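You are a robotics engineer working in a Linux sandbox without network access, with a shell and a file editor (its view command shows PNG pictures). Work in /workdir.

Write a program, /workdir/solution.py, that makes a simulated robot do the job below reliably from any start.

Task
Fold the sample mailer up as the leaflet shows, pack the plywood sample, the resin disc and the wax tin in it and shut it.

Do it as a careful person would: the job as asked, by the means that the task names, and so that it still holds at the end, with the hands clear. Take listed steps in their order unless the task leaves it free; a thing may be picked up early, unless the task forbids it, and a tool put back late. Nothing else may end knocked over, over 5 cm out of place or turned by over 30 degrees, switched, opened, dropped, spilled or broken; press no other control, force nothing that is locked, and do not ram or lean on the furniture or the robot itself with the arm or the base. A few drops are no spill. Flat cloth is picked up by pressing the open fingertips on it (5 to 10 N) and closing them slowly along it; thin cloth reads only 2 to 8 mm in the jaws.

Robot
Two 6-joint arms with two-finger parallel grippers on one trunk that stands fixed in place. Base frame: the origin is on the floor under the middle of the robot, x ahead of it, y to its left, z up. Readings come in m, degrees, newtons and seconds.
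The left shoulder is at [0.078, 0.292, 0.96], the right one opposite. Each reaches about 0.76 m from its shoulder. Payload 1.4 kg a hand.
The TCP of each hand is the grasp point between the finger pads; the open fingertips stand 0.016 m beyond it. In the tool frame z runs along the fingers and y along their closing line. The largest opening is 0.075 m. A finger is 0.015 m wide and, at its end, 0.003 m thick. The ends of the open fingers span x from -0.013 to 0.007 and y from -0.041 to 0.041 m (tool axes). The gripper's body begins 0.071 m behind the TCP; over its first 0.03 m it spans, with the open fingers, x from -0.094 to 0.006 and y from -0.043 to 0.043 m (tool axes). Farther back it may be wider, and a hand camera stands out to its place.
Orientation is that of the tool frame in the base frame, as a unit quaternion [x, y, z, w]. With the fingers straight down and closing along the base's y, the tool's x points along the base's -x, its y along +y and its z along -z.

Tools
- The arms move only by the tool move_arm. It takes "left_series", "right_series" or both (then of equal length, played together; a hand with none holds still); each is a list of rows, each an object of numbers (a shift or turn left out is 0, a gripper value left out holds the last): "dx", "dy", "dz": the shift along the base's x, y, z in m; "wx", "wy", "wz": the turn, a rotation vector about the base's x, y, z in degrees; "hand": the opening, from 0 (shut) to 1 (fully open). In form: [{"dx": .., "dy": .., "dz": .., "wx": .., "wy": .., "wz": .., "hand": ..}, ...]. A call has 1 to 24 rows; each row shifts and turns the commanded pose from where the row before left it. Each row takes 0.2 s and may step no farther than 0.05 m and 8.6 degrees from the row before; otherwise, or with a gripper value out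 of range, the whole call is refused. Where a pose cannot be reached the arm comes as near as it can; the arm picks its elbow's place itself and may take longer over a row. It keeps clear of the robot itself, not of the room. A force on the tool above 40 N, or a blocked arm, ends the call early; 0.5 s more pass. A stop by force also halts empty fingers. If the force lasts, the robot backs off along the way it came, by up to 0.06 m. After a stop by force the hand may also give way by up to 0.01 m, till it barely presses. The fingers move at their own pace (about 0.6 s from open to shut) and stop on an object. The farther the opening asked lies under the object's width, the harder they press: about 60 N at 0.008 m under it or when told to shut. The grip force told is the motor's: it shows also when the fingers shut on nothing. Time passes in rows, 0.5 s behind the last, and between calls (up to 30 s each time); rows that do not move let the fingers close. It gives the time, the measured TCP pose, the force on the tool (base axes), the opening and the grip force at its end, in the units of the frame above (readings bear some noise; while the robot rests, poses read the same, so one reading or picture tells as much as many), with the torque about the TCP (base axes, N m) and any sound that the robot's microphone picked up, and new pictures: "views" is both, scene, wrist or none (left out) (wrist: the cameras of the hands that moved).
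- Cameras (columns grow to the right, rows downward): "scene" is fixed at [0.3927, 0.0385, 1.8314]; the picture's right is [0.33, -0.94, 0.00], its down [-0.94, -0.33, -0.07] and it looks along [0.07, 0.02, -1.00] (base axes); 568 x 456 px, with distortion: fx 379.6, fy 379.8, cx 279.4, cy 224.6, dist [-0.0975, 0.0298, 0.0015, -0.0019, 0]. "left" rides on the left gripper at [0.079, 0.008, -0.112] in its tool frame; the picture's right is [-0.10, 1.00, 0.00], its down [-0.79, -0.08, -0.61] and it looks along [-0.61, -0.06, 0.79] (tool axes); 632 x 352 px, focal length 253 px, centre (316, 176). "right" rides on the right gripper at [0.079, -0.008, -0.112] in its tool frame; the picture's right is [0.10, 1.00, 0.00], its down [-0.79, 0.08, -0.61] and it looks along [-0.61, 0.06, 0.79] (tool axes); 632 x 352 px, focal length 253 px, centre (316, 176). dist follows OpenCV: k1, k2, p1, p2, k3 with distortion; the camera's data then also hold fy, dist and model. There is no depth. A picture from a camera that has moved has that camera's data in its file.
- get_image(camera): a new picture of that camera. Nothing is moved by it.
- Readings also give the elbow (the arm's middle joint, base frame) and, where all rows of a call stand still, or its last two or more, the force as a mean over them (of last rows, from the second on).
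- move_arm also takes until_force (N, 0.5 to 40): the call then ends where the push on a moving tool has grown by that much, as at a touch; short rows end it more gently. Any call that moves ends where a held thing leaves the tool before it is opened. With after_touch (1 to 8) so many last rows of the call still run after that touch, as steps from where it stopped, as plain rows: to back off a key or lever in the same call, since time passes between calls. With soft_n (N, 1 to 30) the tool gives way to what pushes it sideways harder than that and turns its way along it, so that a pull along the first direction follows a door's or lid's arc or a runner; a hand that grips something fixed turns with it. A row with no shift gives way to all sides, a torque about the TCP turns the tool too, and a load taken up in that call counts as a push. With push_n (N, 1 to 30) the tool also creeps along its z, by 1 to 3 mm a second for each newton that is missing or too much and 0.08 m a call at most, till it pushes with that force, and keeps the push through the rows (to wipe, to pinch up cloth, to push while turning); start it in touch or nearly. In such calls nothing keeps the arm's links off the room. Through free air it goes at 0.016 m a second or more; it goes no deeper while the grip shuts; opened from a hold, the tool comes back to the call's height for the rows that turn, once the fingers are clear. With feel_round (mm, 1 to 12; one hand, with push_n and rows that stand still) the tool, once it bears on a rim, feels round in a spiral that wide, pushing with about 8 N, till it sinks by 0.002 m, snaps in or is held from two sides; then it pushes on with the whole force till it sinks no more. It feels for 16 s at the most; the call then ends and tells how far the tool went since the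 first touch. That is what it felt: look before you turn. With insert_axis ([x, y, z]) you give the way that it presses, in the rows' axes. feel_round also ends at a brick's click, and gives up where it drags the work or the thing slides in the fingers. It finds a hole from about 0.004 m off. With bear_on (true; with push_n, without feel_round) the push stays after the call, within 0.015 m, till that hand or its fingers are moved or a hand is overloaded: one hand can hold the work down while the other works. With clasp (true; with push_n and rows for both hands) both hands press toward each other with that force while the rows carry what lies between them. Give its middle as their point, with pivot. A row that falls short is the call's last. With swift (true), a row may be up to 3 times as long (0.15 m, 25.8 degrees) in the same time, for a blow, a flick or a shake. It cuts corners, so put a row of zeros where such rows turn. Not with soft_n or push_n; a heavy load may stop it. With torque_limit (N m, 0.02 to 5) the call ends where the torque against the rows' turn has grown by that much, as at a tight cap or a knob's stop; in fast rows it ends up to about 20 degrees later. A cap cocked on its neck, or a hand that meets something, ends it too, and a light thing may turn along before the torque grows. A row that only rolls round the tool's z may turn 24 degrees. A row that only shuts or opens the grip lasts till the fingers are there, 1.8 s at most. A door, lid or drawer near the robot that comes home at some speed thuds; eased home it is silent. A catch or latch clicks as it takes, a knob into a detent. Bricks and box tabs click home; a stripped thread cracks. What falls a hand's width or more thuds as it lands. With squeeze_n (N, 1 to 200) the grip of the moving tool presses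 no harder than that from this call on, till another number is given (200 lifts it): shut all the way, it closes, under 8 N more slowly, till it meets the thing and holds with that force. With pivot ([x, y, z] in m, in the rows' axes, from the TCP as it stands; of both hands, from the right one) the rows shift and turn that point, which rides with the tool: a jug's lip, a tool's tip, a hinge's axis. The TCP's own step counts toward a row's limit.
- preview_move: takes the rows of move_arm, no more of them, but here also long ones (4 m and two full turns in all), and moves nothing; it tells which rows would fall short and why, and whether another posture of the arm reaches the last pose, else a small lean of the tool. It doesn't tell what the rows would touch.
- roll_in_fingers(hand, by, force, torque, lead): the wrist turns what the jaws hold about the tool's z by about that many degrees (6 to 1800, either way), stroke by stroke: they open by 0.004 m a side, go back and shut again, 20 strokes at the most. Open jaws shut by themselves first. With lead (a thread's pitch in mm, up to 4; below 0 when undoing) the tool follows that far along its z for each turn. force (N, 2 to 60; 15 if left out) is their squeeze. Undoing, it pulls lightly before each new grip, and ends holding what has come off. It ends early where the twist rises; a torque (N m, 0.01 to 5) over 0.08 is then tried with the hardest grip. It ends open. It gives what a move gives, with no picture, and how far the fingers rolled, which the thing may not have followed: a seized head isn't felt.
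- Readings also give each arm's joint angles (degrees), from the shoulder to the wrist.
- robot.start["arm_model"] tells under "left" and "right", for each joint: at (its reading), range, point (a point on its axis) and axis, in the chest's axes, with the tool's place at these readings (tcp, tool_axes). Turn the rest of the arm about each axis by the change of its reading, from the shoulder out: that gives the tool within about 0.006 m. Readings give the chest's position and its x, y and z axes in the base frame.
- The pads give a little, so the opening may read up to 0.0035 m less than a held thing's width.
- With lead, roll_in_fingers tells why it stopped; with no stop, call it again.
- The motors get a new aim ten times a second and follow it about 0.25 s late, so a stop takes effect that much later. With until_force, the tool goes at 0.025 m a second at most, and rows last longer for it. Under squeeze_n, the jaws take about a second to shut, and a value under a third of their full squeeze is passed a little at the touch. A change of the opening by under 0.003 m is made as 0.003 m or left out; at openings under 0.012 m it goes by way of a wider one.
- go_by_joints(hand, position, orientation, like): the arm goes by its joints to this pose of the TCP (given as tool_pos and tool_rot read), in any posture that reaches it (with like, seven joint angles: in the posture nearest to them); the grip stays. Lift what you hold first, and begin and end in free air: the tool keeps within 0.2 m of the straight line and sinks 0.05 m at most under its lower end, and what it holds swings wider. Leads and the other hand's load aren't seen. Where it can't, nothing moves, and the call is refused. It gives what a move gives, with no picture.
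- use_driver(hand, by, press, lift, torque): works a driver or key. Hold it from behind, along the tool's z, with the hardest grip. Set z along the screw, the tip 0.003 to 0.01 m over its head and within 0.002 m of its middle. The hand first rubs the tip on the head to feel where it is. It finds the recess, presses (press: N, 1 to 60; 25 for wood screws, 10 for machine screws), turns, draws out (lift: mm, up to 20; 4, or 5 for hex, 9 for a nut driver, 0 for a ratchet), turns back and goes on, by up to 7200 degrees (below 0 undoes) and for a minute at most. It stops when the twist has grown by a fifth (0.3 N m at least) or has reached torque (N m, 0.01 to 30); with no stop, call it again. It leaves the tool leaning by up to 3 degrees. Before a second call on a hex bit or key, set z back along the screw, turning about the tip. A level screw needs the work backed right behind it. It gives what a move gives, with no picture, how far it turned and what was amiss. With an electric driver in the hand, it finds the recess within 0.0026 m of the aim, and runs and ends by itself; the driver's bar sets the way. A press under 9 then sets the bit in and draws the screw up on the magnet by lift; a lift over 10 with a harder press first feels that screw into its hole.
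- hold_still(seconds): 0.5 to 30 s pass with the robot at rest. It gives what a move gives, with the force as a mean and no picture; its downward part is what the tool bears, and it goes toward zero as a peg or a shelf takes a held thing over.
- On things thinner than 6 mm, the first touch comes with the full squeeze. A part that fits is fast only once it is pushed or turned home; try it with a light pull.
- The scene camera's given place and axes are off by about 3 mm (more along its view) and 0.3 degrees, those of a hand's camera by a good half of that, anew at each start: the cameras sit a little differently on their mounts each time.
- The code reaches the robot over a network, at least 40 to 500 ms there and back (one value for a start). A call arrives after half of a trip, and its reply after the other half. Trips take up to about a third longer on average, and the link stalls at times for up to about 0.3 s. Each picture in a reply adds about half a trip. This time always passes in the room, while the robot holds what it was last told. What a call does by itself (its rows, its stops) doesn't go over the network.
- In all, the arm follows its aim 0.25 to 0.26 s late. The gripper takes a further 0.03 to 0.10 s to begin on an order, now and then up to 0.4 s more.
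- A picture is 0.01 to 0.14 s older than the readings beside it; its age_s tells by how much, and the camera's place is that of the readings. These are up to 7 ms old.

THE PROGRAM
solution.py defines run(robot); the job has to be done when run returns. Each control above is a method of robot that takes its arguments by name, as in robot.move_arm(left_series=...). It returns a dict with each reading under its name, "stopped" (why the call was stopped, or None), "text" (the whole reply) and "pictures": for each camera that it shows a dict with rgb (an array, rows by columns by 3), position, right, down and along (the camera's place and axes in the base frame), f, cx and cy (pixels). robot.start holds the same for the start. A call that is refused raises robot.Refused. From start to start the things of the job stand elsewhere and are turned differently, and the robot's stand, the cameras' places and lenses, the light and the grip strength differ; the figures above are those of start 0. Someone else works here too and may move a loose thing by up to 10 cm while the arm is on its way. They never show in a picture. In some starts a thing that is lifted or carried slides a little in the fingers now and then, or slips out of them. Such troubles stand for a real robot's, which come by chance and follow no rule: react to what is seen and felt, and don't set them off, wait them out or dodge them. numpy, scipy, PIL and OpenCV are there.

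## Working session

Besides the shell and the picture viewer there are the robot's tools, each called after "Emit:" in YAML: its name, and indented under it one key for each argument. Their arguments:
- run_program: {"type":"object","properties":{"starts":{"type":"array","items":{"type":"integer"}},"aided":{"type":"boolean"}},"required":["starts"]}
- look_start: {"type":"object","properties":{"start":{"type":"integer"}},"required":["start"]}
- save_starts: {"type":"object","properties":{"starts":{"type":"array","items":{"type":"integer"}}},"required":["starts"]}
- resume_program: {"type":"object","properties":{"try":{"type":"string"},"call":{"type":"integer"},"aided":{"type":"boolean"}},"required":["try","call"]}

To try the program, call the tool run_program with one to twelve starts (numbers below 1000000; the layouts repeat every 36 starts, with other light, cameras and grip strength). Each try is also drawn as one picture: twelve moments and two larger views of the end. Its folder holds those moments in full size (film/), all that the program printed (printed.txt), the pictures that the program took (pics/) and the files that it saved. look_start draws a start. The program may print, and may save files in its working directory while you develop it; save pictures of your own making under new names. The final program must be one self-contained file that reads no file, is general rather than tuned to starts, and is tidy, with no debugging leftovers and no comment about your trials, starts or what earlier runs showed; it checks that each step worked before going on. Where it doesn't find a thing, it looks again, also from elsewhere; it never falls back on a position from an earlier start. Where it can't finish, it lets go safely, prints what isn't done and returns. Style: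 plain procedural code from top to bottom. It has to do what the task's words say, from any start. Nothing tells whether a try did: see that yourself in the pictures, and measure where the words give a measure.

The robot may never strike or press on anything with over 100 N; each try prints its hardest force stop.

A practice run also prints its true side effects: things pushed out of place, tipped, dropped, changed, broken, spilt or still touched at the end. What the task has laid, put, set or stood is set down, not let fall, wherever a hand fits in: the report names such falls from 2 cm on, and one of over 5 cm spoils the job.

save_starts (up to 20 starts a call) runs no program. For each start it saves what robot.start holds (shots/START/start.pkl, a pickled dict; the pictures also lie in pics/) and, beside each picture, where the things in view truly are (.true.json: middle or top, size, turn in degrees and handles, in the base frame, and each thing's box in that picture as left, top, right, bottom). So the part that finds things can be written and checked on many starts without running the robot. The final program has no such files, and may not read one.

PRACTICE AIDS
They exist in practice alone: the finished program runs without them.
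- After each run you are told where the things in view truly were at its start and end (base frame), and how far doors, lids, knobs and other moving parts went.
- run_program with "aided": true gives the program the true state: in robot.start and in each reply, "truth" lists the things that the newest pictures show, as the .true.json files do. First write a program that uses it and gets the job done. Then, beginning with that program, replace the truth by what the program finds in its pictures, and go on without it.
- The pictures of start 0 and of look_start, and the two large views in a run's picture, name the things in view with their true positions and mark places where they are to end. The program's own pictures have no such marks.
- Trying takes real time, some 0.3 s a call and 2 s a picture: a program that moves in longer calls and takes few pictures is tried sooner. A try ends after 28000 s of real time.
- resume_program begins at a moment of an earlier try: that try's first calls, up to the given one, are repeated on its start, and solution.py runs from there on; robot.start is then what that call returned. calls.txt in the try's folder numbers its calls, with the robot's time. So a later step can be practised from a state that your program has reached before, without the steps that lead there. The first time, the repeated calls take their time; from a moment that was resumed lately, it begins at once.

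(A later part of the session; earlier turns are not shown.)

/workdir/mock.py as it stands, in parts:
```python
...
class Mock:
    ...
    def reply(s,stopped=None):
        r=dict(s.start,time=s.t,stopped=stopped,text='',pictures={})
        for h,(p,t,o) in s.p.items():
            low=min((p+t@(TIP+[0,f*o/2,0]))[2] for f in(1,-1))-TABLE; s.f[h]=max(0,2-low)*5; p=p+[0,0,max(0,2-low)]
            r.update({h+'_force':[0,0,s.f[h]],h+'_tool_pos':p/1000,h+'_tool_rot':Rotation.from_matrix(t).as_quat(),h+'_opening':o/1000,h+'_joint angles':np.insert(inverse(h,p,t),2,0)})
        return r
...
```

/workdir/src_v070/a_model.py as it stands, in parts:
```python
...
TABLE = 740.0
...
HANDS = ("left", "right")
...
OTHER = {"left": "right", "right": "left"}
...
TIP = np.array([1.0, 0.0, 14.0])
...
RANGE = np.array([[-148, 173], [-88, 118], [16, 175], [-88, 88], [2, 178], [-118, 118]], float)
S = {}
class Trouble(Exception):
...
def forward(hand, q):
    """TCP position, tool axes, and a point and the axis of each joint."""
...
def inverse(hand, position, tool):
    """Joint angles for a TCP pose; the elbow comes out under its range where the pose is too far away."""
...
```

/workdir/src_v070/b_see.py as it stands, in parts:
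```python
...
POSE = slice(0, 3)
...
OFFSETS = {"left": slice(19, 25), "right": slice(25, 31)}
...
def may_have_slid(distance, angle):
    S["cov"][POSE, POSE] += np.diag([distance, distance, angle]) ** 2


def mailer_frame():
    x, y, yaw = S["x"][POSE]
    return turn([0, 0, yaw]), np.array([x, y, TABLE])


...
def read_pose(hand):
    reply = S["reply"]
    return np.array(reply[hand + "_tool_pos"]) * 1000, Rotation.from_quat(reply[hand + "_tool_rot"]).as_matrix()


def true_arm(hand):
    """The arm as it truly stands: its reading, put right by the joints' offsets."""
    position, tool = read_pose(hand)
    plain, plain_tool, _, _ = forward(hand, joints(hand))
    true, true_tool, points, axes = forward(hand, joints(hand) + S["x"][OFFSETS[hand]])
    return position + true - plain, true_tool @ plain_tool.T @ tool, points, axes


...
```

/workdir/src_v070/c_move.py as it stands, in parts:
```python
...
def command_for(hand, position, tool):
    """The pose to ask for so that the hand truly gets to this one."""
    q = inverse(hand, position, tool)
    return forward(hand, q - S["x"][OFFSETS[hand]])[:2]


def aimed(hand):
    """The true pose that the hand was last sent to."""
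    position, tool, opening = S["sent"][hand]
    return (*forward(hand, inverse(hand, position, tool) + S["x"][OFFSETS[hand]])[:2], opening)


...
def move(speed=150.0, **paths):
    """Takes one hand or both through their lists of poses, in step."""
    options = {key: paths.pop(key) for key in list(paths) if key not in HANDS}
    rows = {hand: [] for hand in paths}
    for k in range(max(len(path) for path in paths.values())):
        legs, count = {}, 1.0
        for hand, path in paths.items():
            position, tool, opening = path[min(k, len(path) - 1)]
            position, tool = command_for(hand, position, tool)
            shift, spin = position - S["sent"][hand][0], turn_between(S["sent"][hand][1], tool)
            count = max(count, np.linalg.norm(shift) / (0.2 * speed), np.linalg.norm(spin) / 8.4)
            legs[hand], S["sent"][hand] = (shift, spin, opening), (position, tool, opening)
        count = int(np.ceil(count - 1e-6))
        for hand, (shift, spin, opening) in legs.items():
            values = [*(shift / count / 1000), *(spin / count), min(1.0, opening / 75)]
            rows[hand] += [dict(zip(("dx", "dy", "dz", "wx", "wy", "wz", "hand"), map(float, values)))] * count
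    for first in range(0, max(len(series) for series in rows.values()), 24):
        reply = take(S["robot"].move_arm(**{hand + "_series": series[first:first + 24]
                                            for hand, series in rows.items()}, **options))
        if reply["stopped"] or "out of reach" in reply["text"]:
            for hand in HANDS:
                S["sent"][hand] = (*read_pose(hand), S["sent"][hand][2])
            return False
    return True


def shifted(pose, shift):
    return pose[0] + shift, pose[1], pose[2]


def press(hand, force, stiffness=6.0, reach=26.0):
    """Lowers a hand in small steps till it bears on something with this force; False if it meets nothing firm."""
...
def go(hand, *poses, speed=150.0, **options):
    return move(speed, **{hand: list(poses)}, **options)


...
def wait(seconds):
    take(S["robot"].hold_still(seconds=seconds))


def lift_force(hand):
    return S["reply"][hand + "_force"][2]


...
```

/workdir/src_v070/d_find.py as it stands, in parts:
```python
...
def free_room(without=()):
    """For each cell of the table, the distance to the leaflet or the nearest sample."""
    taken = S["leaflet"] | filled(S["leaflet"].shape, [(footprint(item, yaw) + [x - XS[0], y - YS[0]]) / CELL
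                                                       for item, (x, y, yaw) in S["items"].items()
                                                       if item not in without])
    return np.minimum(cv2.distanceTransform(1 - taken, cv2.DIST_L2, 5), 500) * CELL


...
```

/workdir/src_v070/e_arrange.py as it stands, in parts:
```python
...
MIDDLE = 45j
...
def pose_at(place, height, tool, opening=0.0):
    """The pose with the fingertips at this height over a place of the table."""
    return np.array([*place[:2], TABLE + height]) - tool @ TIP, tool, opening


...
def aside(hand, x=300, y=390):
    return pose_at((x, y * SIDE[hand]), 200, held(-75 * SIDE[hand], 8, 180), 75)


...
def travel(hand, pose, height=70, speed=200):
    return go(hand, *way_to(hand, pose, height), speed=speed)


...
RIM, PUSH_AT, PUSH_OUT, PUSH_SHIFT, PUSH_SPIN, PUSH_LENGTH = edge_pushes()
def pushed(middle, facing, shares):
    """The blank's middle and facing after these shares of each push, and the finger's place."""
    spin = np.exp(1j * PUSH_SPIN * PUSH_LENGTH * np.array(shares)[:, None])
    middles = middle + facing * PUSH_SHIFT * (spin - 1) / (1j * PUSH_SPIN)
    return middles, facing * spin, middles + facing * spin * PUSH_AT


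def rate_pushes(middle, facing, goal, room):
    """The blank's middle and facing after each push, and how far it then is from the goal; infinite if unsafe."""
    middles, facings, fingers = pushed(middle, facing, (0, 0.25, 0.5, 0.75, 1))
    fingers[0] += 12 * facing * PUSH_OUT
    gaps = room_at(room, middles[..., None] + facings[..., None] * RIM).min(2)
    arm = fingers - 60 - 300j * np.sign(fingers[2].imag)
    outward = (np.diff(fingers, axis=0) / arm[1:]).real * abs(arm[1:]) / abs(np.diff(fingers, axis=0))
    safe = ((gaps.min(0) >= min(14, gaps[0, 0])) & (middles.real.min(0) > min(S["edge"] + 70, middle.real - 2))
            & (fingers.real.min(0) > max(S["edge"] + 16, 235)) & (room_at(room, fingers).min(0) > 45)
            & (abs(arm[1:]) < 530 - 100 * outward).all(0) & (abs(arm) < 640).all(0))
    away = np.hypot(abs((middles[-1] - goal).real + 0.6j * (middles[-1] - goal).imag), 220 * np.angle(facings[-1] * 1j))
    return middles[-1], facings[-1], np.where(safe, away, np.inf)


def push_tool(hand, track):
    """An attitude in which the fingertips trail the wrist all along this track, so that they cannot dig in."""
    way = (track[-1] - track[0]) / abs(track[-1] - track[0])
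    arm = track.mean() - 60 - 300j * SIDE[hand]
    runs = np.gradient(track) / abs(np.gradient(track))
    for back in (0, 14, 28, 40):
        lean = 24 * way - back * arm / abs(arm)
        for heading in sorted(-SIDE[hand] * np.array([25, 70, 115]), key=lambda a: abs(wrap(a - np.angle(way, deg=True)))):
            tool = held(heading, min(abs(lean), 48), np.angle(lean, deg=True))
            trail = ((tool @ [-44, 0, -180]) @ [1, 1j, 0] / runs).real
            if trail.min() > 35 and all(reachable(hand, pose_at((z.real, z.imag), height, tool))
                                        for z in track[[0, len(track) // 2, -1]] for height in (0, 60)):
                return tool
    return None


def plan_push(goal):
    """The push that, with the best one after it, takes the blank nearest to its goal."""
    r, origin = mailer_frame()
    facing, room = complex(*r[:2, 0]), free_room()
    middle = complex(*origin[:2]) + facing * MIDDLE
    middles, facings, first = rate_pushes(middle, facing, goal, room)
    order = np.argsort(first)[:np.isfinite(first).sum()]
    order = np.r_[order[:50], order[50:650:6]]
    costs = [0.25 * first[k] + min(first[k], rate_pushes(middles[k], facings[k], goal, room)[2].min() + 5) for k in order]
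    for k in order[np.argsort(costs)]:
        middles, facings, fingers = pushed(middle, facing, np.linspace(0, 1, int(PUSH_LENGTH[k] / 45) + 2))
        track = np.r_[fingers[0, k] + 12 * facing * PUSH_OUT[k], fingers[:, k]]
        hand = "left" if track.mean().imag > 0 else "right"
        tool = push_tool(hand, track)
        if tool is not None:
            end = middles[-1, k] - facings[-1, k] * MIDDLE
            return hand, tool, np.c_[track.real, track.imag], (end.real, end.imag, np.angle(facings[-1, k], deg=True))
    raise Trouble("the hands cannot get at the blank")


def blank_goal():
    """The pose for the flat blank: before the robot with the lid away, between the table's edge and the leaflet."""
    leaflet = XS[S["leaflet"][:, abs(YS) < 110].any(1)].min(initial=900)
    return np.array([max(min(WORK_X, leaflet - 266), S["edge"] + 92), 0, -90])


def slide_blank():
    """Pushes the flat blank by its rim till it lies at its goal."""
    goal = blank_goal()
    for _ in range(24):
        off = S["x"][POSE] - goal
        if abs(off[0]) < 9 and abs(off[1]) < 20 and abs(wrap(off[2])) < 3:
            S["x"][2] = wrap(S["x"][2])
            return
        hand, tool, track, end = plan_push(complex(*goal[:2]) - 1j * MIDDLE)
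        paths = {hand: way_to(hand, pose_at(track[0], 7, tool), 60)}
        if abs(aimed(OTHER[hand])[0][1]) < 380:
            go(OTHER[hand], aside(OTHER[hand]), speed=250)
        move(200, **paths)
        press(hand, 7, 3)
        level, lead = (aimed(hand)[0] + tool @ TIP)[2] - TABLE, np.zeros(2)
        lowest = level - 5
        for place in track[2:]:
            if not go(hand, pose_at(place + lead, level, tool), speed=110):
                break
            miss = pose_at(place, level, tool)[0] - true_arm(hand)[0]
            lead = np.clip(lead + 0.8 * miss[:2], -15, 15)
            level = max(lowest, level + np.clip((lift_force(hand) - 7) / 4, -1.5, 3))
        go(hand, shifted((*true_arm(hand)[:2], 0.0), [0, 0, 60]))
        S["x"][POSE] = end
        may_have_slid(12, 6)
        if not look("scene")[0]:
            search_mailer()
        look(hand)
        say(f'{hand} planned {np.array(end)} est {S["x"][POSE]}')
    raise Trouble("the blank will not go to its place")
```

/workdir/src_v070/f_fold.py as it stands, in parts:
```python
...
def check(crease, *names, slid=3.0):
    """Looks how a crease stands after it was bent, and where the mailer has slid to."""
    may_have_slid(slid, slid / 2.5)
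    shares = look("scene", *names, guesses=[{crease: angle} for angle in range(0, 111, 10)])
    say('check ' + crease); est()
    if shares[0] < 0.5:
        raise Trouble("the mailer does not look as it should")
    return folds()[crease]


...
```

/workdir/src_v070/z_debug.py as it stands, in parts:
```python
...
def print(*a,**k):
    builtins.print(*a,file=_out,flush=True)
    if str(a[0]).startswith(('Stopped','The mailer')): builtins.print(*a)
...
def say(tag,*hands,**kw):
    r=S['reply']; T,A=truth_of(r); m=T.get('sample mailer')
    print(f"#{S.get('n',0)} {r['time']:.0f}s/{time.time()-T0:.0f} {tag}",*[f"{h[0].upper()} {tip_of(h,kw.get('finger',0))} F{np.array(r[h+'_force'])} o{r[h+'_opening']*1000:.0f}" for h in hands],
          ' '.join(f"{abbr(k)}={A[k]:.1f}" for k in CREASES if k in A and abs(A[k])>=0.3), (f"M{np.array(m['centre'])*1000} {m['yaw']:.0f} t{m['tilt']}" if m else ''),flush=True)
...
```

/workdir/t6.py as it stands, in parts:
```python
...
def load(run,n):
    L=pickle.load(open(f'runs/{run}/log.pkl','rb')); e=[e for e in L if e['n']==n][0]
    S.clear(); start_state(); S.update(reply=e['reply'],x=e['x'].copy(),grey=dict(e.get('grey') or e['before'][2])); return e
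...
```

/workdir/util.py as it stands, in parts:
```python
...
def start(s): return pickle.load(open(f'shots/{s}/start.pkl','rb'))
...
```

```bash
cd /workdir && grep -n -B2 -A1 "leant" runs/0{67,69,70}_start*/debug.txt | sed -E 's/np\.(float|int)64//g; s/ (L[OTI]|R[OTI]|[LR][FB]E)=[-0-9.~]+//g' | cut -c1-230 | head -50; grep -n "left the tool" -B1 -A2 runs/070_start*/debug.txt | cut -c1-200
```

```text
runs/067_start15/debug.txt-33-   est  [398.8   7.9 -91.1] front=29~2 LW=28~1
runs/067_start15/debug.txt-34-#167 192s/442 wedged L [ 91.3 164.2   4.6] F[ 2.8  1.4 -1.7] o0 front=29.3 LW=50.2 RW=0.5 M[401.   3. 741.] -91 t0
runs/067_start15/debug.txt:35:   !! 168 ['the right forearm leant on something, up to 7 N']
runs/067_start15/debug.txt:36:   !! 169 ['the right forearm leant on something, up to 5 N']
runs/067_start15/debug.txt-37-#169 199s/458 lifted L [ 88.8  63.3 110.7] F[ 6.5  3.3 -2.1] o0 front=29.3 back=80.5 lid=4.1 flap=-3.9 LW=47.5 RW=0.5 M[401.   4. 742.] -91 t0
--
runs/067_start21/debug.txt-35-   est  [357.9   2.  -92.2] front=29~2 LW=29~1
runs/067_start21/debug.txt-36-#207 214s/465 wedged L [ 90.7 165.6   3. ] F[ 4.8  2.1 -1.5] o0 front=27.8 LW=51.7 RW=0.3 M[360.  -6. 741.] -93 t0
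runs/067_start21/debug.txt:37:   !! 208 ['the right forearm leant on something, up to 4 N']
runs/067_start21/debug.txt-38-#209 221s/481 lifted L [ 86.   66.5 110.8] F[ 6.2  4.7 -2. ] o0 front=27.8 back=81.1 lid=3.4 flap=-4.6 LW=33.6 RW=0.3 M[361.  -5. 742.] -93 t0
--
runs/067_start27/debug.txt-48-   est  [323.7  -3.5 -91.2] front=24~2 LW=30~1
runs/067_start27/debug.txt-49-#265 310s/624 wedged L [ 91.4 162.3   2.6] F[-5.7  0.2  2.1] o0 front=28.3 LW=50.7 RW=0.6 M[336.  -6. 741.] -90 t0
runs/067_start27/debug.txt:50:   !! 266 ['the right forearm leant on something, up to 6 N']
runs/067_start27/debug.txt:51:   !! 267 ['the right forearm leant on something, up to 5 N']
runs/067_start27/debug.txt-52-#267 318s/639 lifted L [ 89.6  63.7 109.2] F[ 6.   4.7 -1.3] o0 front=28.3 back=80.4 lid=3.9 flap=-3.4 LW=48.5 RW=0.6 M[338.  -5. 742.] -91 t0
--
runs/067_start30/debug.txt-35-   est  [405.   13.5 -89.9] front=29~1 LW=27~1
runs/067_start30/debug.txt-36-#184 204s/427 wedged L [ 91.5 165.9   5.9] F[-4.8  2.4  0.7] o0 front=28.2 LW=50.2 RW=0.5 M[408.   6. 741.] -91 t0
runs/067_start30/debug.txt:37:   !! 185 ['the right forearm leant on something, up to 5 N']
runs/067_start30/debug.txt:38:   !! 186 ['the right forearm leant on something, up to 5 N']
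runs/067_start30/debug.txt-39-#186 211s/441 lifted L [ 89.1  64.8 111.2] F[ 4.9  5.4 -1.8] o0 front=28.3 back=78.8 lid=5.7 flap=-1.8 LW=50.6 RW=0.4 M[410.   7. 742.] -92 t0
runs/067_start30/debug.txt:40:   !! 187 ['the right forearm leant on something, up to 4 N']
runs/067_start30/debug.txt-41-#193 217s/458 check back front=28.3 back=39.3 lid=1.0 LW=28.4 RW=0.4 M[410.   7. 741.] -92 t0
--
runs/069_start38/debug.txt-42-   est  [393.2   1.2 -93.7] front=27~1 LW=29~1
runs/069_start38/debug.txt-43-#250 301s/460 wedged L [ 90.  164.7   3.3] F[ 5.4  2.7 -2.2] o0 front=27.8 LW=51.7 RW=0.3 M[396.   0. 741.] -93 t0
runs/069_start38/debug.txt:44:   !! 251 ['the right forearm leant on something, up to 5 N']
runs/069_start38/debug.txt:45:   !! 252 ['the right forearm leant on something, up to 4 N']
runs/069_start38/debug.txt-46-#252 309s/474 lifted L [ 88.3  64.9 111.4] F[ 5.   3.6 -2.5] o0 front=27.8 back=80.5 lid=4.1 flap=-3.8 LW=36.4 RW=0.3 M[397.   1. 742.] -93 t0
--
runs/069_start46/debug.txt-33-   est  [403.5   9.8 -95. ] front=29~2 LW=26~1
runs/069_start46/debug.txt-34-#202 209s/341 wedged L [ 91.3 166.2   6.3] F[-11.8   1.7   2.5] o0 front=28.4 LW=48.5 RW=0.3 M[396.   7. 741.] -95 t0
runs/069_start46/debug.txt:35:   !! 203 ['the right forearm leant on something, up to 5 N']
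runs/069_start46/debug.txt:36:   !! 204 ['the right forearm leant on something, up to 4 N']
runs/069_start46/debug.txt-37-#204 216s/353 lifted L [ 87.8  65.  112.5] F[ 5.7  3.3 -2.8] o0 front=28.5 back=80.9 lid=3.8 flap=-4.0 LW=35.1 RW=0.3 M[397.   8. 742.] -96 t0
--
runs/070_start26/debug.txt-33-   est  [391.6   9.  -92.2] front=25~2 LW=28~1
runs/070_start26/debug.txt-34-#165 173s/264 wedged L [ 91.2 165.1   4.1] F[ 2.4  2.2 -1. ] o0 front=27.9 LW=49.9 RW=1.0 M[407.   8. 741.] -92 t0
runs/070_start26/debug.txt:35:   !! 166 ['the right forearm leant on something, up to 4 N']
runs/070_start26/debug.txt:36:   !! 167 ['the right forearm leant on something, up to 4 N']
runs/070_start26/debug.txt-37-#167 180s/275 lifted L [ 89.5  64.1 110.4] F[ 7.1  4.4 -2.5] o0 front=27.9 back=78.4 lid=5.0 flap=-2.4 LW=44.9 RW=1.0 M[408.   9. 742.] -92 t0
--
runs/070_start28/debug.txt-34-   est  [398.6  20.7 -90.2] front=28~1 LW=26~1
runs/070_start28/debug.txt-35-#208 260s/376 wedged L [ 94.  164.1   1.9] F[-2.2  2.2 -0.9] o0 front=28.8 LW=45.2 RW=0.3 M[399.  23. 741.] -90 t0
runs/070_start28/debug.txt:36:   !! 209 ['the right forearm leant on something, up to 6 N']
runs/070_start28/debug.txt:37:   !! 210 ['the right forearm leant on something, up to 5 N']
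runs/070_start28/debug.txt-38-#210 267s/389 lifted L [ 89.8  65.4 109.2] F[ 5.5  5.8 -2. ] o0 front=28.8 back=78.1 lid=5.8 flap=-1.6 LW=47.9 RW=0.3 M[400.  23. 742.] -91 t0
runs/070_start28/debug.txt:39:   !! 211 ['the right forearm leant on something, up to 4 N']
runs/070_start28/debug.txt-40-#217 273s/403 check back front=28.8 back=39.1 lid=1.0 LW=27.8 RW=0.3 M[400.  24. 741.] -91 t0
runs/070_start26/debug.txt-144-#600 670s/1153 lifted wax tin at 8.2 L [427.3 -73.9  36.9] F[ 0.5 -1.6 -3.3] o46 front=89.4 LBE=89.4 LW=15.1 LO=89.5 LT=94.2 LI=85.1 RFE=89.4 RW=-1.3 RO=89.5 RT=94.0 RI=
runs/070_start26/debug.txt:145:   !! 601 ['stopped in row 8 (left hand): the held thing left the tool; the commanded pose is now the measured one']
runs/070_start26/debug.txt-146-#604 674s/1159 in hand wax tin 0.00 -0.0 L [185.7 -16.6  36.2] F[ 1.8  0.4 -1. ] o0 front=89.4 back=89.1 lid=-1.5 flap=1.2 LFE=89.4 LBE=89.4 LW=15.1 LO=89.5 LT=94.2 LI=8
runs/070_start26/debug.txt-147-   true ply [419. -30. 752.] y90 t0 res [438.  77. 751.] y33 t0 wax [402. 327. 749.] y169 t0 | est wax [333. 453.   0.]
--
runs/070_start32/debug.txt-143-#601 716s/1235 lifted wax tin at 9.8 L [422.5 170.2  39.7] F[ 3.5  1.3 -3.7] o46 flap=0.7 LBE=89.4 LW=14.5 LO=89.5 LT=94.3 LI=85.0 RFE=89.4 RW=-1.2 RO=89.5 RT=94.1 RI=85
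runs/070_start32/debug.txt:144:   !! 602 ['stopped in row 8 (left hand): the held thing left the tool; the commanded pose is now the measured one']
runs/070_start32/debug.txt-145-#605 720s/1243 in hand wax tin 0.00 -12.6 L [183.8 -18.4  40.8] F[ 1.4 -0.6 -0.6] o0 front=89.4 back=89.0 lid=0.5 flap=0.7 LFE=89.4 LBE=89.4 LW=14.5 LO=89.5 LT=94.3 LI=8
runs/070_start32/debug.txt-146-   true ply [397. -50. 752.] y93 t0 res [417.  62. 751.] y117 t0 wax [446. 366. 749.] y35 t0 | est wax [554. 438.   0.]
--
runs/070_start32/debug.txt-181-   est  [414.1   5.7 -87.6] front=90~0 back=89~0 flap=43~1 LFE=88~2 LBE=88~2 LW=92~1 LO=88~0 LT=89~2 LI=90~2 RFE=87~2 RBE=87~1 RW=94~3 RO=89~0 RT=89~2 RI=90~2
runs/070_start32/debug.txt:182:   !! 750 ['stopped in row 1 (right hand): the held thing left the tool; the commanded pose is now the measured one']
runs/070_start32/debug.txt-183-#751 892s/1651 in R [ 21.3 -24.2  72.6] F[-1.5 -1.3  5.6] o35 front=89.9 back=91.3 lid=71.6 flap=112.8 LW=93.8 LO=89.6 LT=94.6 LI=84.7 RBE=89.4 RW=94.1 RO=89.6 RT=94.4 R
runs/070_start32/debug.txt-184-#752 893s/1654 down R [ 20.3 -32.3  63. ] F[-0.5 -1.7  5.2] o50 front=89.2 back=91.3 lid=86.5 flap=93.0 LW=93.8 LO=89.6 LT=94.6 LI=84.6 RBE=89.4 RW=94.1 RO=89.5 RT=94.5 
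--
runs/070_start42/debug.txt-169-   est  [409.5  21.8 -91. ] front=90~0 back=89~0 lid=-4~0 flap=46~1 LFE=89~2 LBE=89~2 LW=93~1 LO=88~0 LT=89~2 LI=90~2 RFE=88~2 RBE=89~2 RW=96~3 RO=88~0 RT=91~2 RI=92~2
runs/070_start42/debug.txt:170:   !! 714 ['stopped in row 1 (right hand): the held thing left the tool; the commanded pose is now the measured one']
runs/070_start42/debug.txt-171-#715 818s/1476 in R [ 21.3 -24.5  72.1] F[-2.2 -3.9  4. ] o34 front=89.8 back=91.3 lid=71.1 flap=115.8 LW=93.4 LO=89.6 LT=94.6 LI=84.7 RBE=89.4 RW=93.8 RT=94.3 RI=85.0 M
runs/070_start42/debug.txt-172-#716 820s/1479 down R [ 20.  -31.7  64.5] F[2.3 1.9 3.2] o50 front=89.4 back=91.3 lid=84.0 flap=95.2 LW=93.4 LO=89.5 LT=94.6 LI=84.7 RBE=89.4 RW=93.7 RT=94.3 RI=85.0 M[4
```

```bash
cd /workdir; python3 - <<'E'
import pickle
s=pickle.load(open('/workdir/shots/15/start.pkl','rb'))
for h in ('left','right'): print(h,[j['range'] for j in s['arm_model'][h]['joints']] if 'joints' in s['arm_model'][h] else s['arm_model'][h])
E
```

```text
left {'at': [21.91, 22.07, 0.0, 84.51, 73.22, 89.43, 21.77], 'range': [[-148.0, 173.0], [-88.0, 118.0], [0.0, 0.0], [2.0, 175.0], [-88.0, 88.0], [2.0, 178.0], [-118.0, 118.0]], 'point': [[0.06, 0.3, -0.0409], [0.0785, 0.2925, 0.0], [0.0785, 0.2925, 0.0], [0.1706, 0.2555, 0.2447], [0.4043, 0.1615, 0.2323], [0.4412, 0.1467, 0.1584], [0.4045, 0.161, 0.123]], 'axis': [[0.0, 0.0, -1.0], [0.3732, 0.9277, 0.0], [0.0, 0.0, 0.0], [0.3732, 0.9277, 0.0], [0.3732, 0.9277, 0.0], [0.9277, -0.3732, 0.0036], [0.0004, 0.0106, 0.9999]], 'slides': [False, False, False, False, False, False, False], 'tcp': [0.3605, 0.1597, -0.008], 'tool_axes': [[-1.0, 0.0026, 0.0004], [0.0026, 0.9999, -0.0106], [-0.0004, -0.0106, -0.9999]]}
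right {'at': [36.26, 25.14, 0.0, 80.16, 74.98, 90.09, 36.15], 'range': [[-148.0, 173.0], [-88.0, 118.0], [0.0, 0.0], [2.0, 175.0], [-88.0, 88.0], [2.0, 178.0], [-118.0, 118.0]], 'point': [[0.06, -0.3, -0.0409], [0.0761, -0.2882, 0.0], [0.0761, -0.2882, 0.0], [0.1665, -0.2218, 0.239], [0.3699, -0.0727, 0.2322], [0.4014, -0.0495, 0.158], [0.3695, -0.0731, 0.1229]], 'axis': [[0.0, 0.0, 1.0], [-0.5915, 0.8063, 0.0], [0.0, 0.0, 0.0], [-0.5915, 0.8063, 0.0], [-0.5915, 0.8063, 0.0], [-0.8063, -0.5915, 0.0049], [-0.003, -0.0041, -1.0]], 'slides': [False, False, False, False, False, False, False], 'tcp': [0.3251, -0.0737, -0.0079], 'tool_axes': [[-1.0, -0.0019, 0.003], [-0.0019, 1.0, -0.0041], [-0.003, -0.0041, -1.0]]}
```

View /workdir/runs/070_start71/film.png

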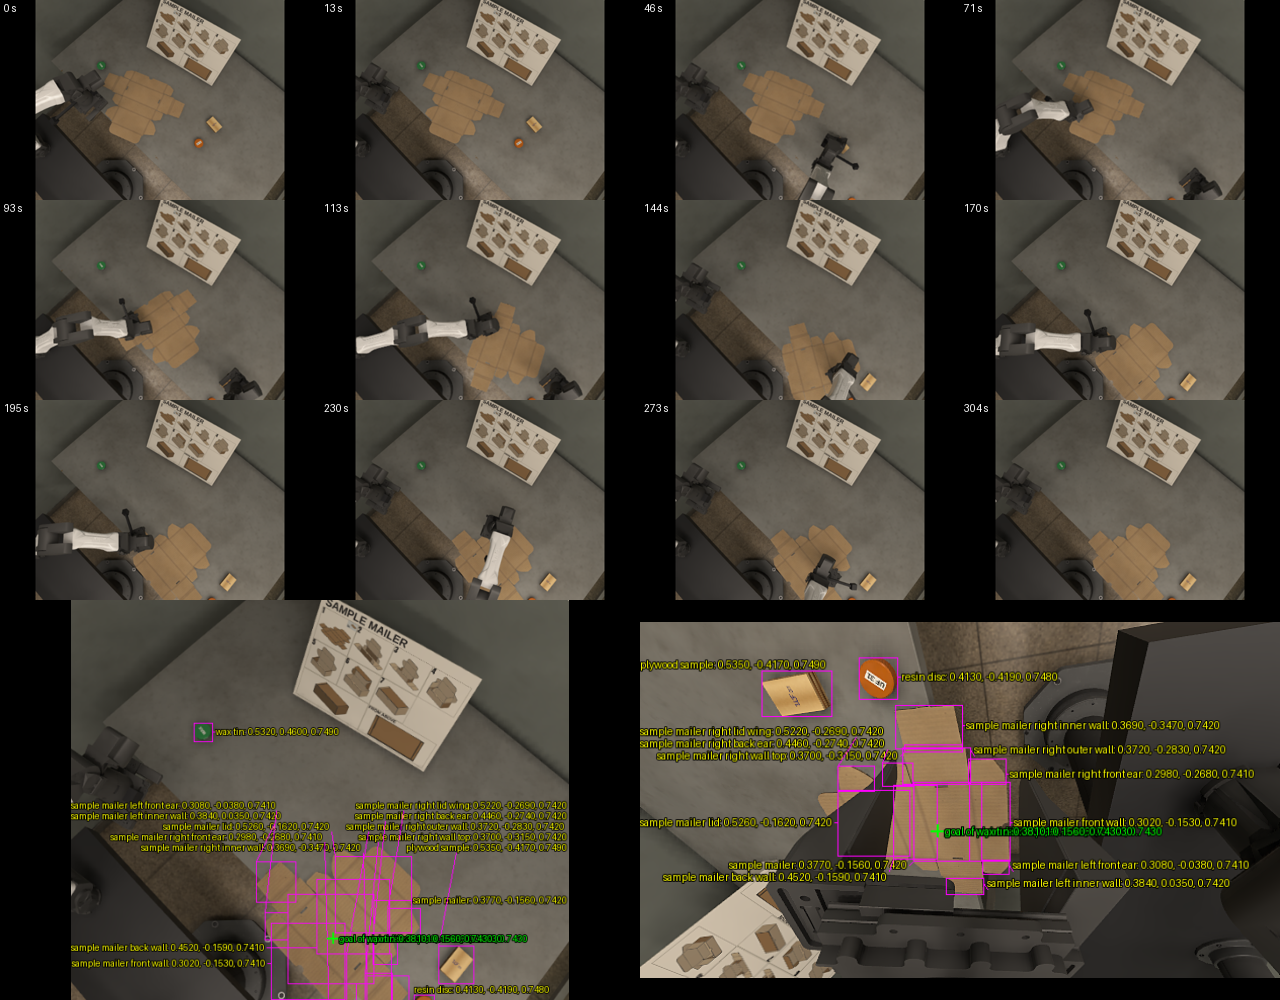

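```bash
cd /workdir && grep -l plan_push *.py | grep -v solution; cat $(grep -l plan_push t*.py | tail -1)
```

```text
t5.py
# offline: parking feasibility and push planning on all layouts
exec(open('dev.py').read())
import warnings; warnings.simplefilter('ignore')
rng=np.random.default_rng(0)
for s in map(int,sys.argv[1:]) if sys.argv[1:] else range(36):
    st=util.start(s); TT=util.truth(s); S.clear(); start_state(); S.update(reply=st); t0=time.time()
    v=view_of('scene',st['pictures']['scene']); S['edge']={0:305,16:180,3:180,27:180}.get(s) or find_table_edge([v]); S['leaflet']=find_leaflet(v)
    c,yaw=true_pose(TT); S['x'][POSE]=[*c*1000,yaw]
    S['items']={n:np.array([*np.array(TT[n]['centre'][:2])*1000,TT[n]['yaw']]) for n in SIZE}
    txt=f"{s} edge {S['edge']:.0f} "
    for n,x in zip(SIZE,(0,110,0)):
        g=grasp_for(n,S['items'][n],(PACKING_LEAN[n],15,0,30,40,-15,-28)); txt+=f"{n[:3]} {g and (round(g[0]),g[1])} "
    for n,x in zip(SIZE,(0,110,0)):
        if abs(S['items'][n][1])<350: S['items'][n]=np.array([max(S['edge']+65,380)+x,410*SIDE[HAND_FOR[n]],90])
    goal=np.array([max(min(WORK_X,XS[S['leaflet'][:,abs(YS)<110].any(1)].min(initial=900)-266),S['edge']+76),0,-90]); txt+=f'goal {goal[0]:.0f}'; seq=''
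    for k in range(24):
        off=S['x'][POSE]-goal
        if abs(off[0])<9 and abs(off[1])<20 and abs(wrap(off[2]))<3: break
        try: hand,tool,track,end=plan_push(complex(*goal[:2])-1j*MIDDLE)
        except Trouble: seq+=' STUCK'; break
        d=np.array(end)-S['x'][POSE]; d[2]=wrap(d[2]); L=np.linalg.norm(np.diff(track,axis=0),axis=1).sum()
        seq+=f" {hand[0]}{L:.0f}"
        S['x'][POSE]=np.array(end)+rng.normal(size=3)*[2+L*.04,2+L*.04,.7+L*.015]
    print(txt,'yaw',round(yaw),'n',k,seq,S['x'][POSE]-goal,f'{time.time()-t0:.0f}s',flush=True)
```

```bash
cd /workdir && python3 - <<'E'
def sub(path, old, new):
    s=open(path).read(); assert s.count(old)==1,(path,old,s.count(old)); open(path,'w').write(s.replace(old,new))
# A: joint limits and resync
sub('src/c_move.py','''    """The pose to ask for so that the hand truly gets to this one."""
    q = inverse(hand, position, tool)
    return forward(hand, q - S["x"][OFFSETS[hand]])[:2]
''','''    """The pose to ask for so that the hand truly gets to this one, or as near as its joints allow."""
    q = inverse(hand, position, tool) - S["x"][OFFSETS[hand]]
    return forward(hand, np.clip(q, RANGE[:, 0] + 2, RANGE[:, 1] - 2))[:2]
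''')
sub('src/c_move.py','''            for hand in HANDS:
                S["sent"][hand] = (*read_pose(hand), S["sent"][hand][2])
            return False
''','''            if not reply["stopped"]:
                wait(0.6)
            for hand in HANDS if reply["stopped"] else paths:
                S["sent"][hand] = (*read_pose(hand), S["sent"][hand][2])
            return False
''')
# B: hidden views
sub('src/f_fold.py','    if shares[0] < 0.5:\n','    if max(shares) < 0.5:\n')
s=open('src/e_arrange.py').read()
a=s.index('def rate_pushes('); b=s.index('def push_tool(')
old=s[a:b]
new=old.replace('''    away = np.hypot(abs((middles[-1] - goal).real + 0.6j * (middles[-1] - goal).imag), 220 * np.angle(facings[-1] * 1j))
    return middles[-1], facings[-1], np.where(safe, away, np.inf)
''','''    return middles[-1], facings[-1], np.where(safe, remoteness(middles[-1], facings[-1], goal), np.inf)
''')
new='''def remoteness(middle, facing, goal):
    """How far the blank is from its goal; far to the side, where the samples wait, counts more."""
    off = middle - goal
    return np.hypot(np.hypot(off.real, 0.6 * off.imag), 220 * np.angle(facing * 1j)) + np.maximum(0, abs(off.imag) - 90)


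'''+new
s=s[:a]+new+s[b:]
a=s.index('def plan_push('); b=s.index('def blank_goal(')
s=s[:a]+'''def strokes(goal):
    """Strokes of a fingertip that take the blank towards its goal, the best first: track, force and result.

    Each push on the rim is rated together with the best one after it. Where none helps, the fingertip drags the
    blank by its top, which then follows about half of the way."""
    r, origin = mailer_frame()
    facing, room = complex(*r[:2, 0]), free_room()
    middle = complex(*origin[:2]) + facing * MIDDLE
    middles, facings, first = rate_pushes(middle, facing, goal, room)
    order = np.argsort(first)[:np.isfinite(first).sum()]
    order = np.r_[order[:50], order[50:650:6]]
    second = np.array([min(first[k], rate_pushes(middles[k], facings[k], goal, room)[2].min() + 5) for k in order])
    for k, after in sorted(zip(order, second), key=lambda pair: 0.25 * first[pair[0]] + pair[1]):
        if after < max(60, remoteness(middle, facing, goal) - 30):
            middles, facings, fingers = pushed(middle, facing, np.linspace(0, 1, int(PUSH_LENGTH[k] / 45) + 2))
            yield np.r_[fingers[0, k] + 12 * facing * PUSH_OUT[k], fingers[1:, k]], 7, middles[-1, k], facings[-1, k]
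    for length in (70, 40):
        way = (goal - middle) * min(1, length / abs(goal - middle))
        yield middle + way * np.linspace(-0.5, 1.5, 5), DRAG, middle + way, facing


DRAG = 12


def stroke(hand, tool, track, force):
    """Draws a fingertip along a track, bearing down lightly."""
    places = np.c_[track.real, track.imag]
    if abs(aimed(OTHER[hand])[0][1]) < 380:
        go(OTHER[hand], aside(OTHER[hand]), speed=250)
    travel(hand, pose_at(places[0], 7, tool), 60)
    press(hand, force, 3)
    level, lead = (aimed(hand)[0] + tool @ TIP)[2] - TABLE, np.zeros(2)
    lowest = level - 5
    for place in places[1:]:
        if not go(hand, pose_at(place + lead, level, tool), speed=110):
            break
        miss = pose_at(place, level, tool)[0] - true_arm(hand)[0]
        lead = np.clip(lead + 0.8 * miss[:2], -15, 15)
        level = max(lowest, level + np.clip((lift_force(hand) - force) / 4, -1.5, 3))
        if force > 7: say('drag', hand)
    go(hand, shifted((*true_arm(hand)[:2], 0.0), [0, 0, 60]))


'''+s[b:]
a=s.index('        hand, tool, track, end = plan_push(')
b=s.index('        may_have_slid(12, 6)')
s=s[:a]+'''        for track, force, middle, facing in strokes(complex(*goal[:2]) - 1j * MIDDLE):
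            hand = "left" if track.mean().imag > 0 else "right"
            tool = push_tool(hand, track)
            if tool is not None:
                break
        else:
            raise Trouble("the hands cannot get at the blank")
        stroke(hand, tool, track, force)
        end = middle - facing * MIDDLE
        S["x"][POSE] = end.real, end.imag, np.angle(facing, deg=True)
'''+s[b:]
s=s.replace("say(f'{hand} planned {np.array(end)} est","say(f'{hand} {force} planned {end:.0f} {np.angle(facing, deg=True):.0f} est")
open('src/e_arrange.py','w').write(s)
t=open('t5.py').read()
t=t.replace('''        try: hand,tool,track,end=plan_push(complex(*goal[:2])-1j*MIDDLE)
        except Trouble: seq+=' STUCK'; break
''','''        for track,force,middle,facing in strokes(complex(*goal[:2])-1j*MIDDLE):
            hand="left" if track.mean().imag>0 else "right"
            if push_tool(hand,track) is not None: break
        else: seq+=' STUCK'; break
        e=middle-facing*MIDDLE; end=(e.real,e.imag,np.angle(facing,deg=True)); track=np.c_[track.real,track.imag]; hand=hand if force==7 else 'D'
''').replace("S['edge']+76","S['edge']+92").replace("{0:305,16:180,3:180,27:180}","{0:305,16:180,3:180,27:180,35:358}")
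open('t5.py','w').write(t)
E
(python3 t5.py $(seq 0 17) > /tmp/t5a.txt 2>&1 &) ; python3 t5.py $(seq 18 35) 35 35 35 35 > /tmp/t5b.txt 2>&1; sleep 20; cat /tmp/t5a.txt /tmp/t5b.txt | sed -E 's/ply.*goal/goal/' | cut -c1-170
```

```text
0 edge 305 goal 397 yaw -11 n 4  l142 l107 r242 r24 [ 0.2  2.4 -0. ] 3s
1 edge 262 goal 397 yaw -91 n 3  l107 r37 r23 [-2.1  3.8  1.3] 2s
2 edge 250 goal 397 yaw 145 n 5  l242 r242 r187 r105 l77 [-5.1  1.1  2.6] 4s
3 edge 180 goal 370 yaw -143 n 4  l242 l142 r77 l24 [3.9 6.2 1.5] 2s
4 edge 218 goal 397 yaw -102 n 3  l106 l77 r35 [-1.4  2.2  1.6] 3s
5 edge 300 goal 397 yaw -69 n 2  r107 r37 [-1.2 -0.9  1.3] 1s
6 edge 262 goal 397 yaw -115 n 2  l187 l36 [2.5 9.8 0.3] 2s
7 edge 210 goal 394 yaw 164 n 4  l241 r107 l187 r54 [ 2.4 10.9  0.7] 2s
8 edge 304 goal 397 yaw 40 n 8  r141 l241 l107 r187 l141 l36 r37 l24 [-6.1 -1.5  0.3] 5s
9 edge 310 goal 402 yaw -99 n 3  l107 l36 r36 [-2.7 12.1  0.6] 2s
10 edge 256 goal 397 yaw 24 n 7  l242 r242 l107 r242 l142 l77 r36 [-0.9 11.1  0.2] 6s
11 edge 180 goal 378 yaw -65 n 3  l242 r76 l53 [ 3.1 -5.5  3. ] 2s
12 edge 212 goal 378 yaw -158 n 3  l242 l106 l105 [ 5.1 -8.9 -0.4] 3s
13 edge 258 goal 397 yaw -78 n 1  l107 [-5.8 -5.1 -0.6] 1s
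14 edge 266 goal 397 yaw -15 n 5  l187 r187 l53 l37 r35 [ 6.2  4.  -0.5] 4s
15 edge 208 goal 397 yaw -89 n 2  l77 l37 [ 1.5  5.4 -1.4] 1s
16 edge 180 goal 397 yaw 134 n 5  r141 l242 l242 r107 l34 [-1.1 -9.1 -1.3] 4s
17 edge 302 goal 397 yaw 113 n 5  l242 r242 l187 l187 r77 [-2.4 -5.4 -0.5] 2s
18 edge 218 goal 397 yaw -45 n 2  r187 l106 [-4.   9.2 -1.4] 2s
19 edge 254 goal 397 yaw -62 n 4  l107 r105 r23 r24 [-3.3  5.2 -0.2] 3s
20 edge 206 goal 397 yaw -173 n 3  r242 l242 r37 [ 3.4 10.6 -0.2] 3s
21 edge 208 goal 350 yaw 88 n 7  l242 l242 r187 r187 l187 l77 l24 [4.  0.5 2.2] 4s
22 edge 254 goal 397 yaw -130 n 2  l241 l54 [-2.2 -0.5  2.8] 2s
23 edge 194 goal 374 yaw -86 n 2  l77 l75 [ 6.2 -1.3 -2.1] 1s
24 edge 258 goal 390 yaw -101 n 2  l76 l34 [-0.2 -1.3 -0.2] 2s
25 edge 260 goal 397 yaw -124 n 3  l241 r77 l23 [ -3.7 -12.4   2.2] 2s
26 edge 210 goal 397 yaw -117 n 2  l187 l36 [-3.2  7.9  0.7] 2s
27 edge 180 goal 334 yaw 104 n 7  l242 l187 l242 l141 r187 r54 l37 [-8.4  9.4  2.4] 4s
28 edge 218 goal 397 yaw 81 n 6  l242 l242 r242 l142 r186 l36 [2.3 3.  1.2] 5s
29 edge 222 goal 397 yaw 20 n 5  r187 r242 r107 l107 r24 [ 0.7  5.9 -0.4] 3s
30 edge 208 goal 397 yaw -79 n 3  l141 l37 l37 [ 5.5  0.9 -0.2] 3s
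31 edge 258 goal 397 yaw -43 n 4  r142 l141 r53 r24 [-2.7 -3.7 -1.6] 2s
32 edge 264 goal 397 yaw -78 n 3  l187 l54 l23 [-4.5 -6.5  2.1] 3s
33 edge 210 goal 397 yaw -70 n 3  l142 l54 r37 [-7.8  8.1  1.3] 2s
34 edge 214 goal 397 yaw -105 n 3  l141 l74 r54 [7.9 3.5 0.2] 3s
35 edge 358 goal 450 yaw 110 n 7  l242 l242 l106 r54 l187 r75 r24 [-2.2 -0.4 -0.1] 3s
35 edge 358 goal 450 yaw 110 n 5  l242 l243 l242 r76 l77 [-0.6 -7.5 -1.1] 3s
35 edge 358 goal 450 yaw 110 n 4  l242 l242 l141 l242 STUCK [-69.7  10.6 -13.2] 2s
35 edge 358 goal 450 yaw 110 n 8  l242 l242 l187 r77 l77 r140 l76 r53 [1.7 8.3 1.5] 4s
35 edge 358 goal 450 yaw 110 n 5  l242 l243 l242 l77 r140 [-0.5 -3.  -2.4] 2s
```

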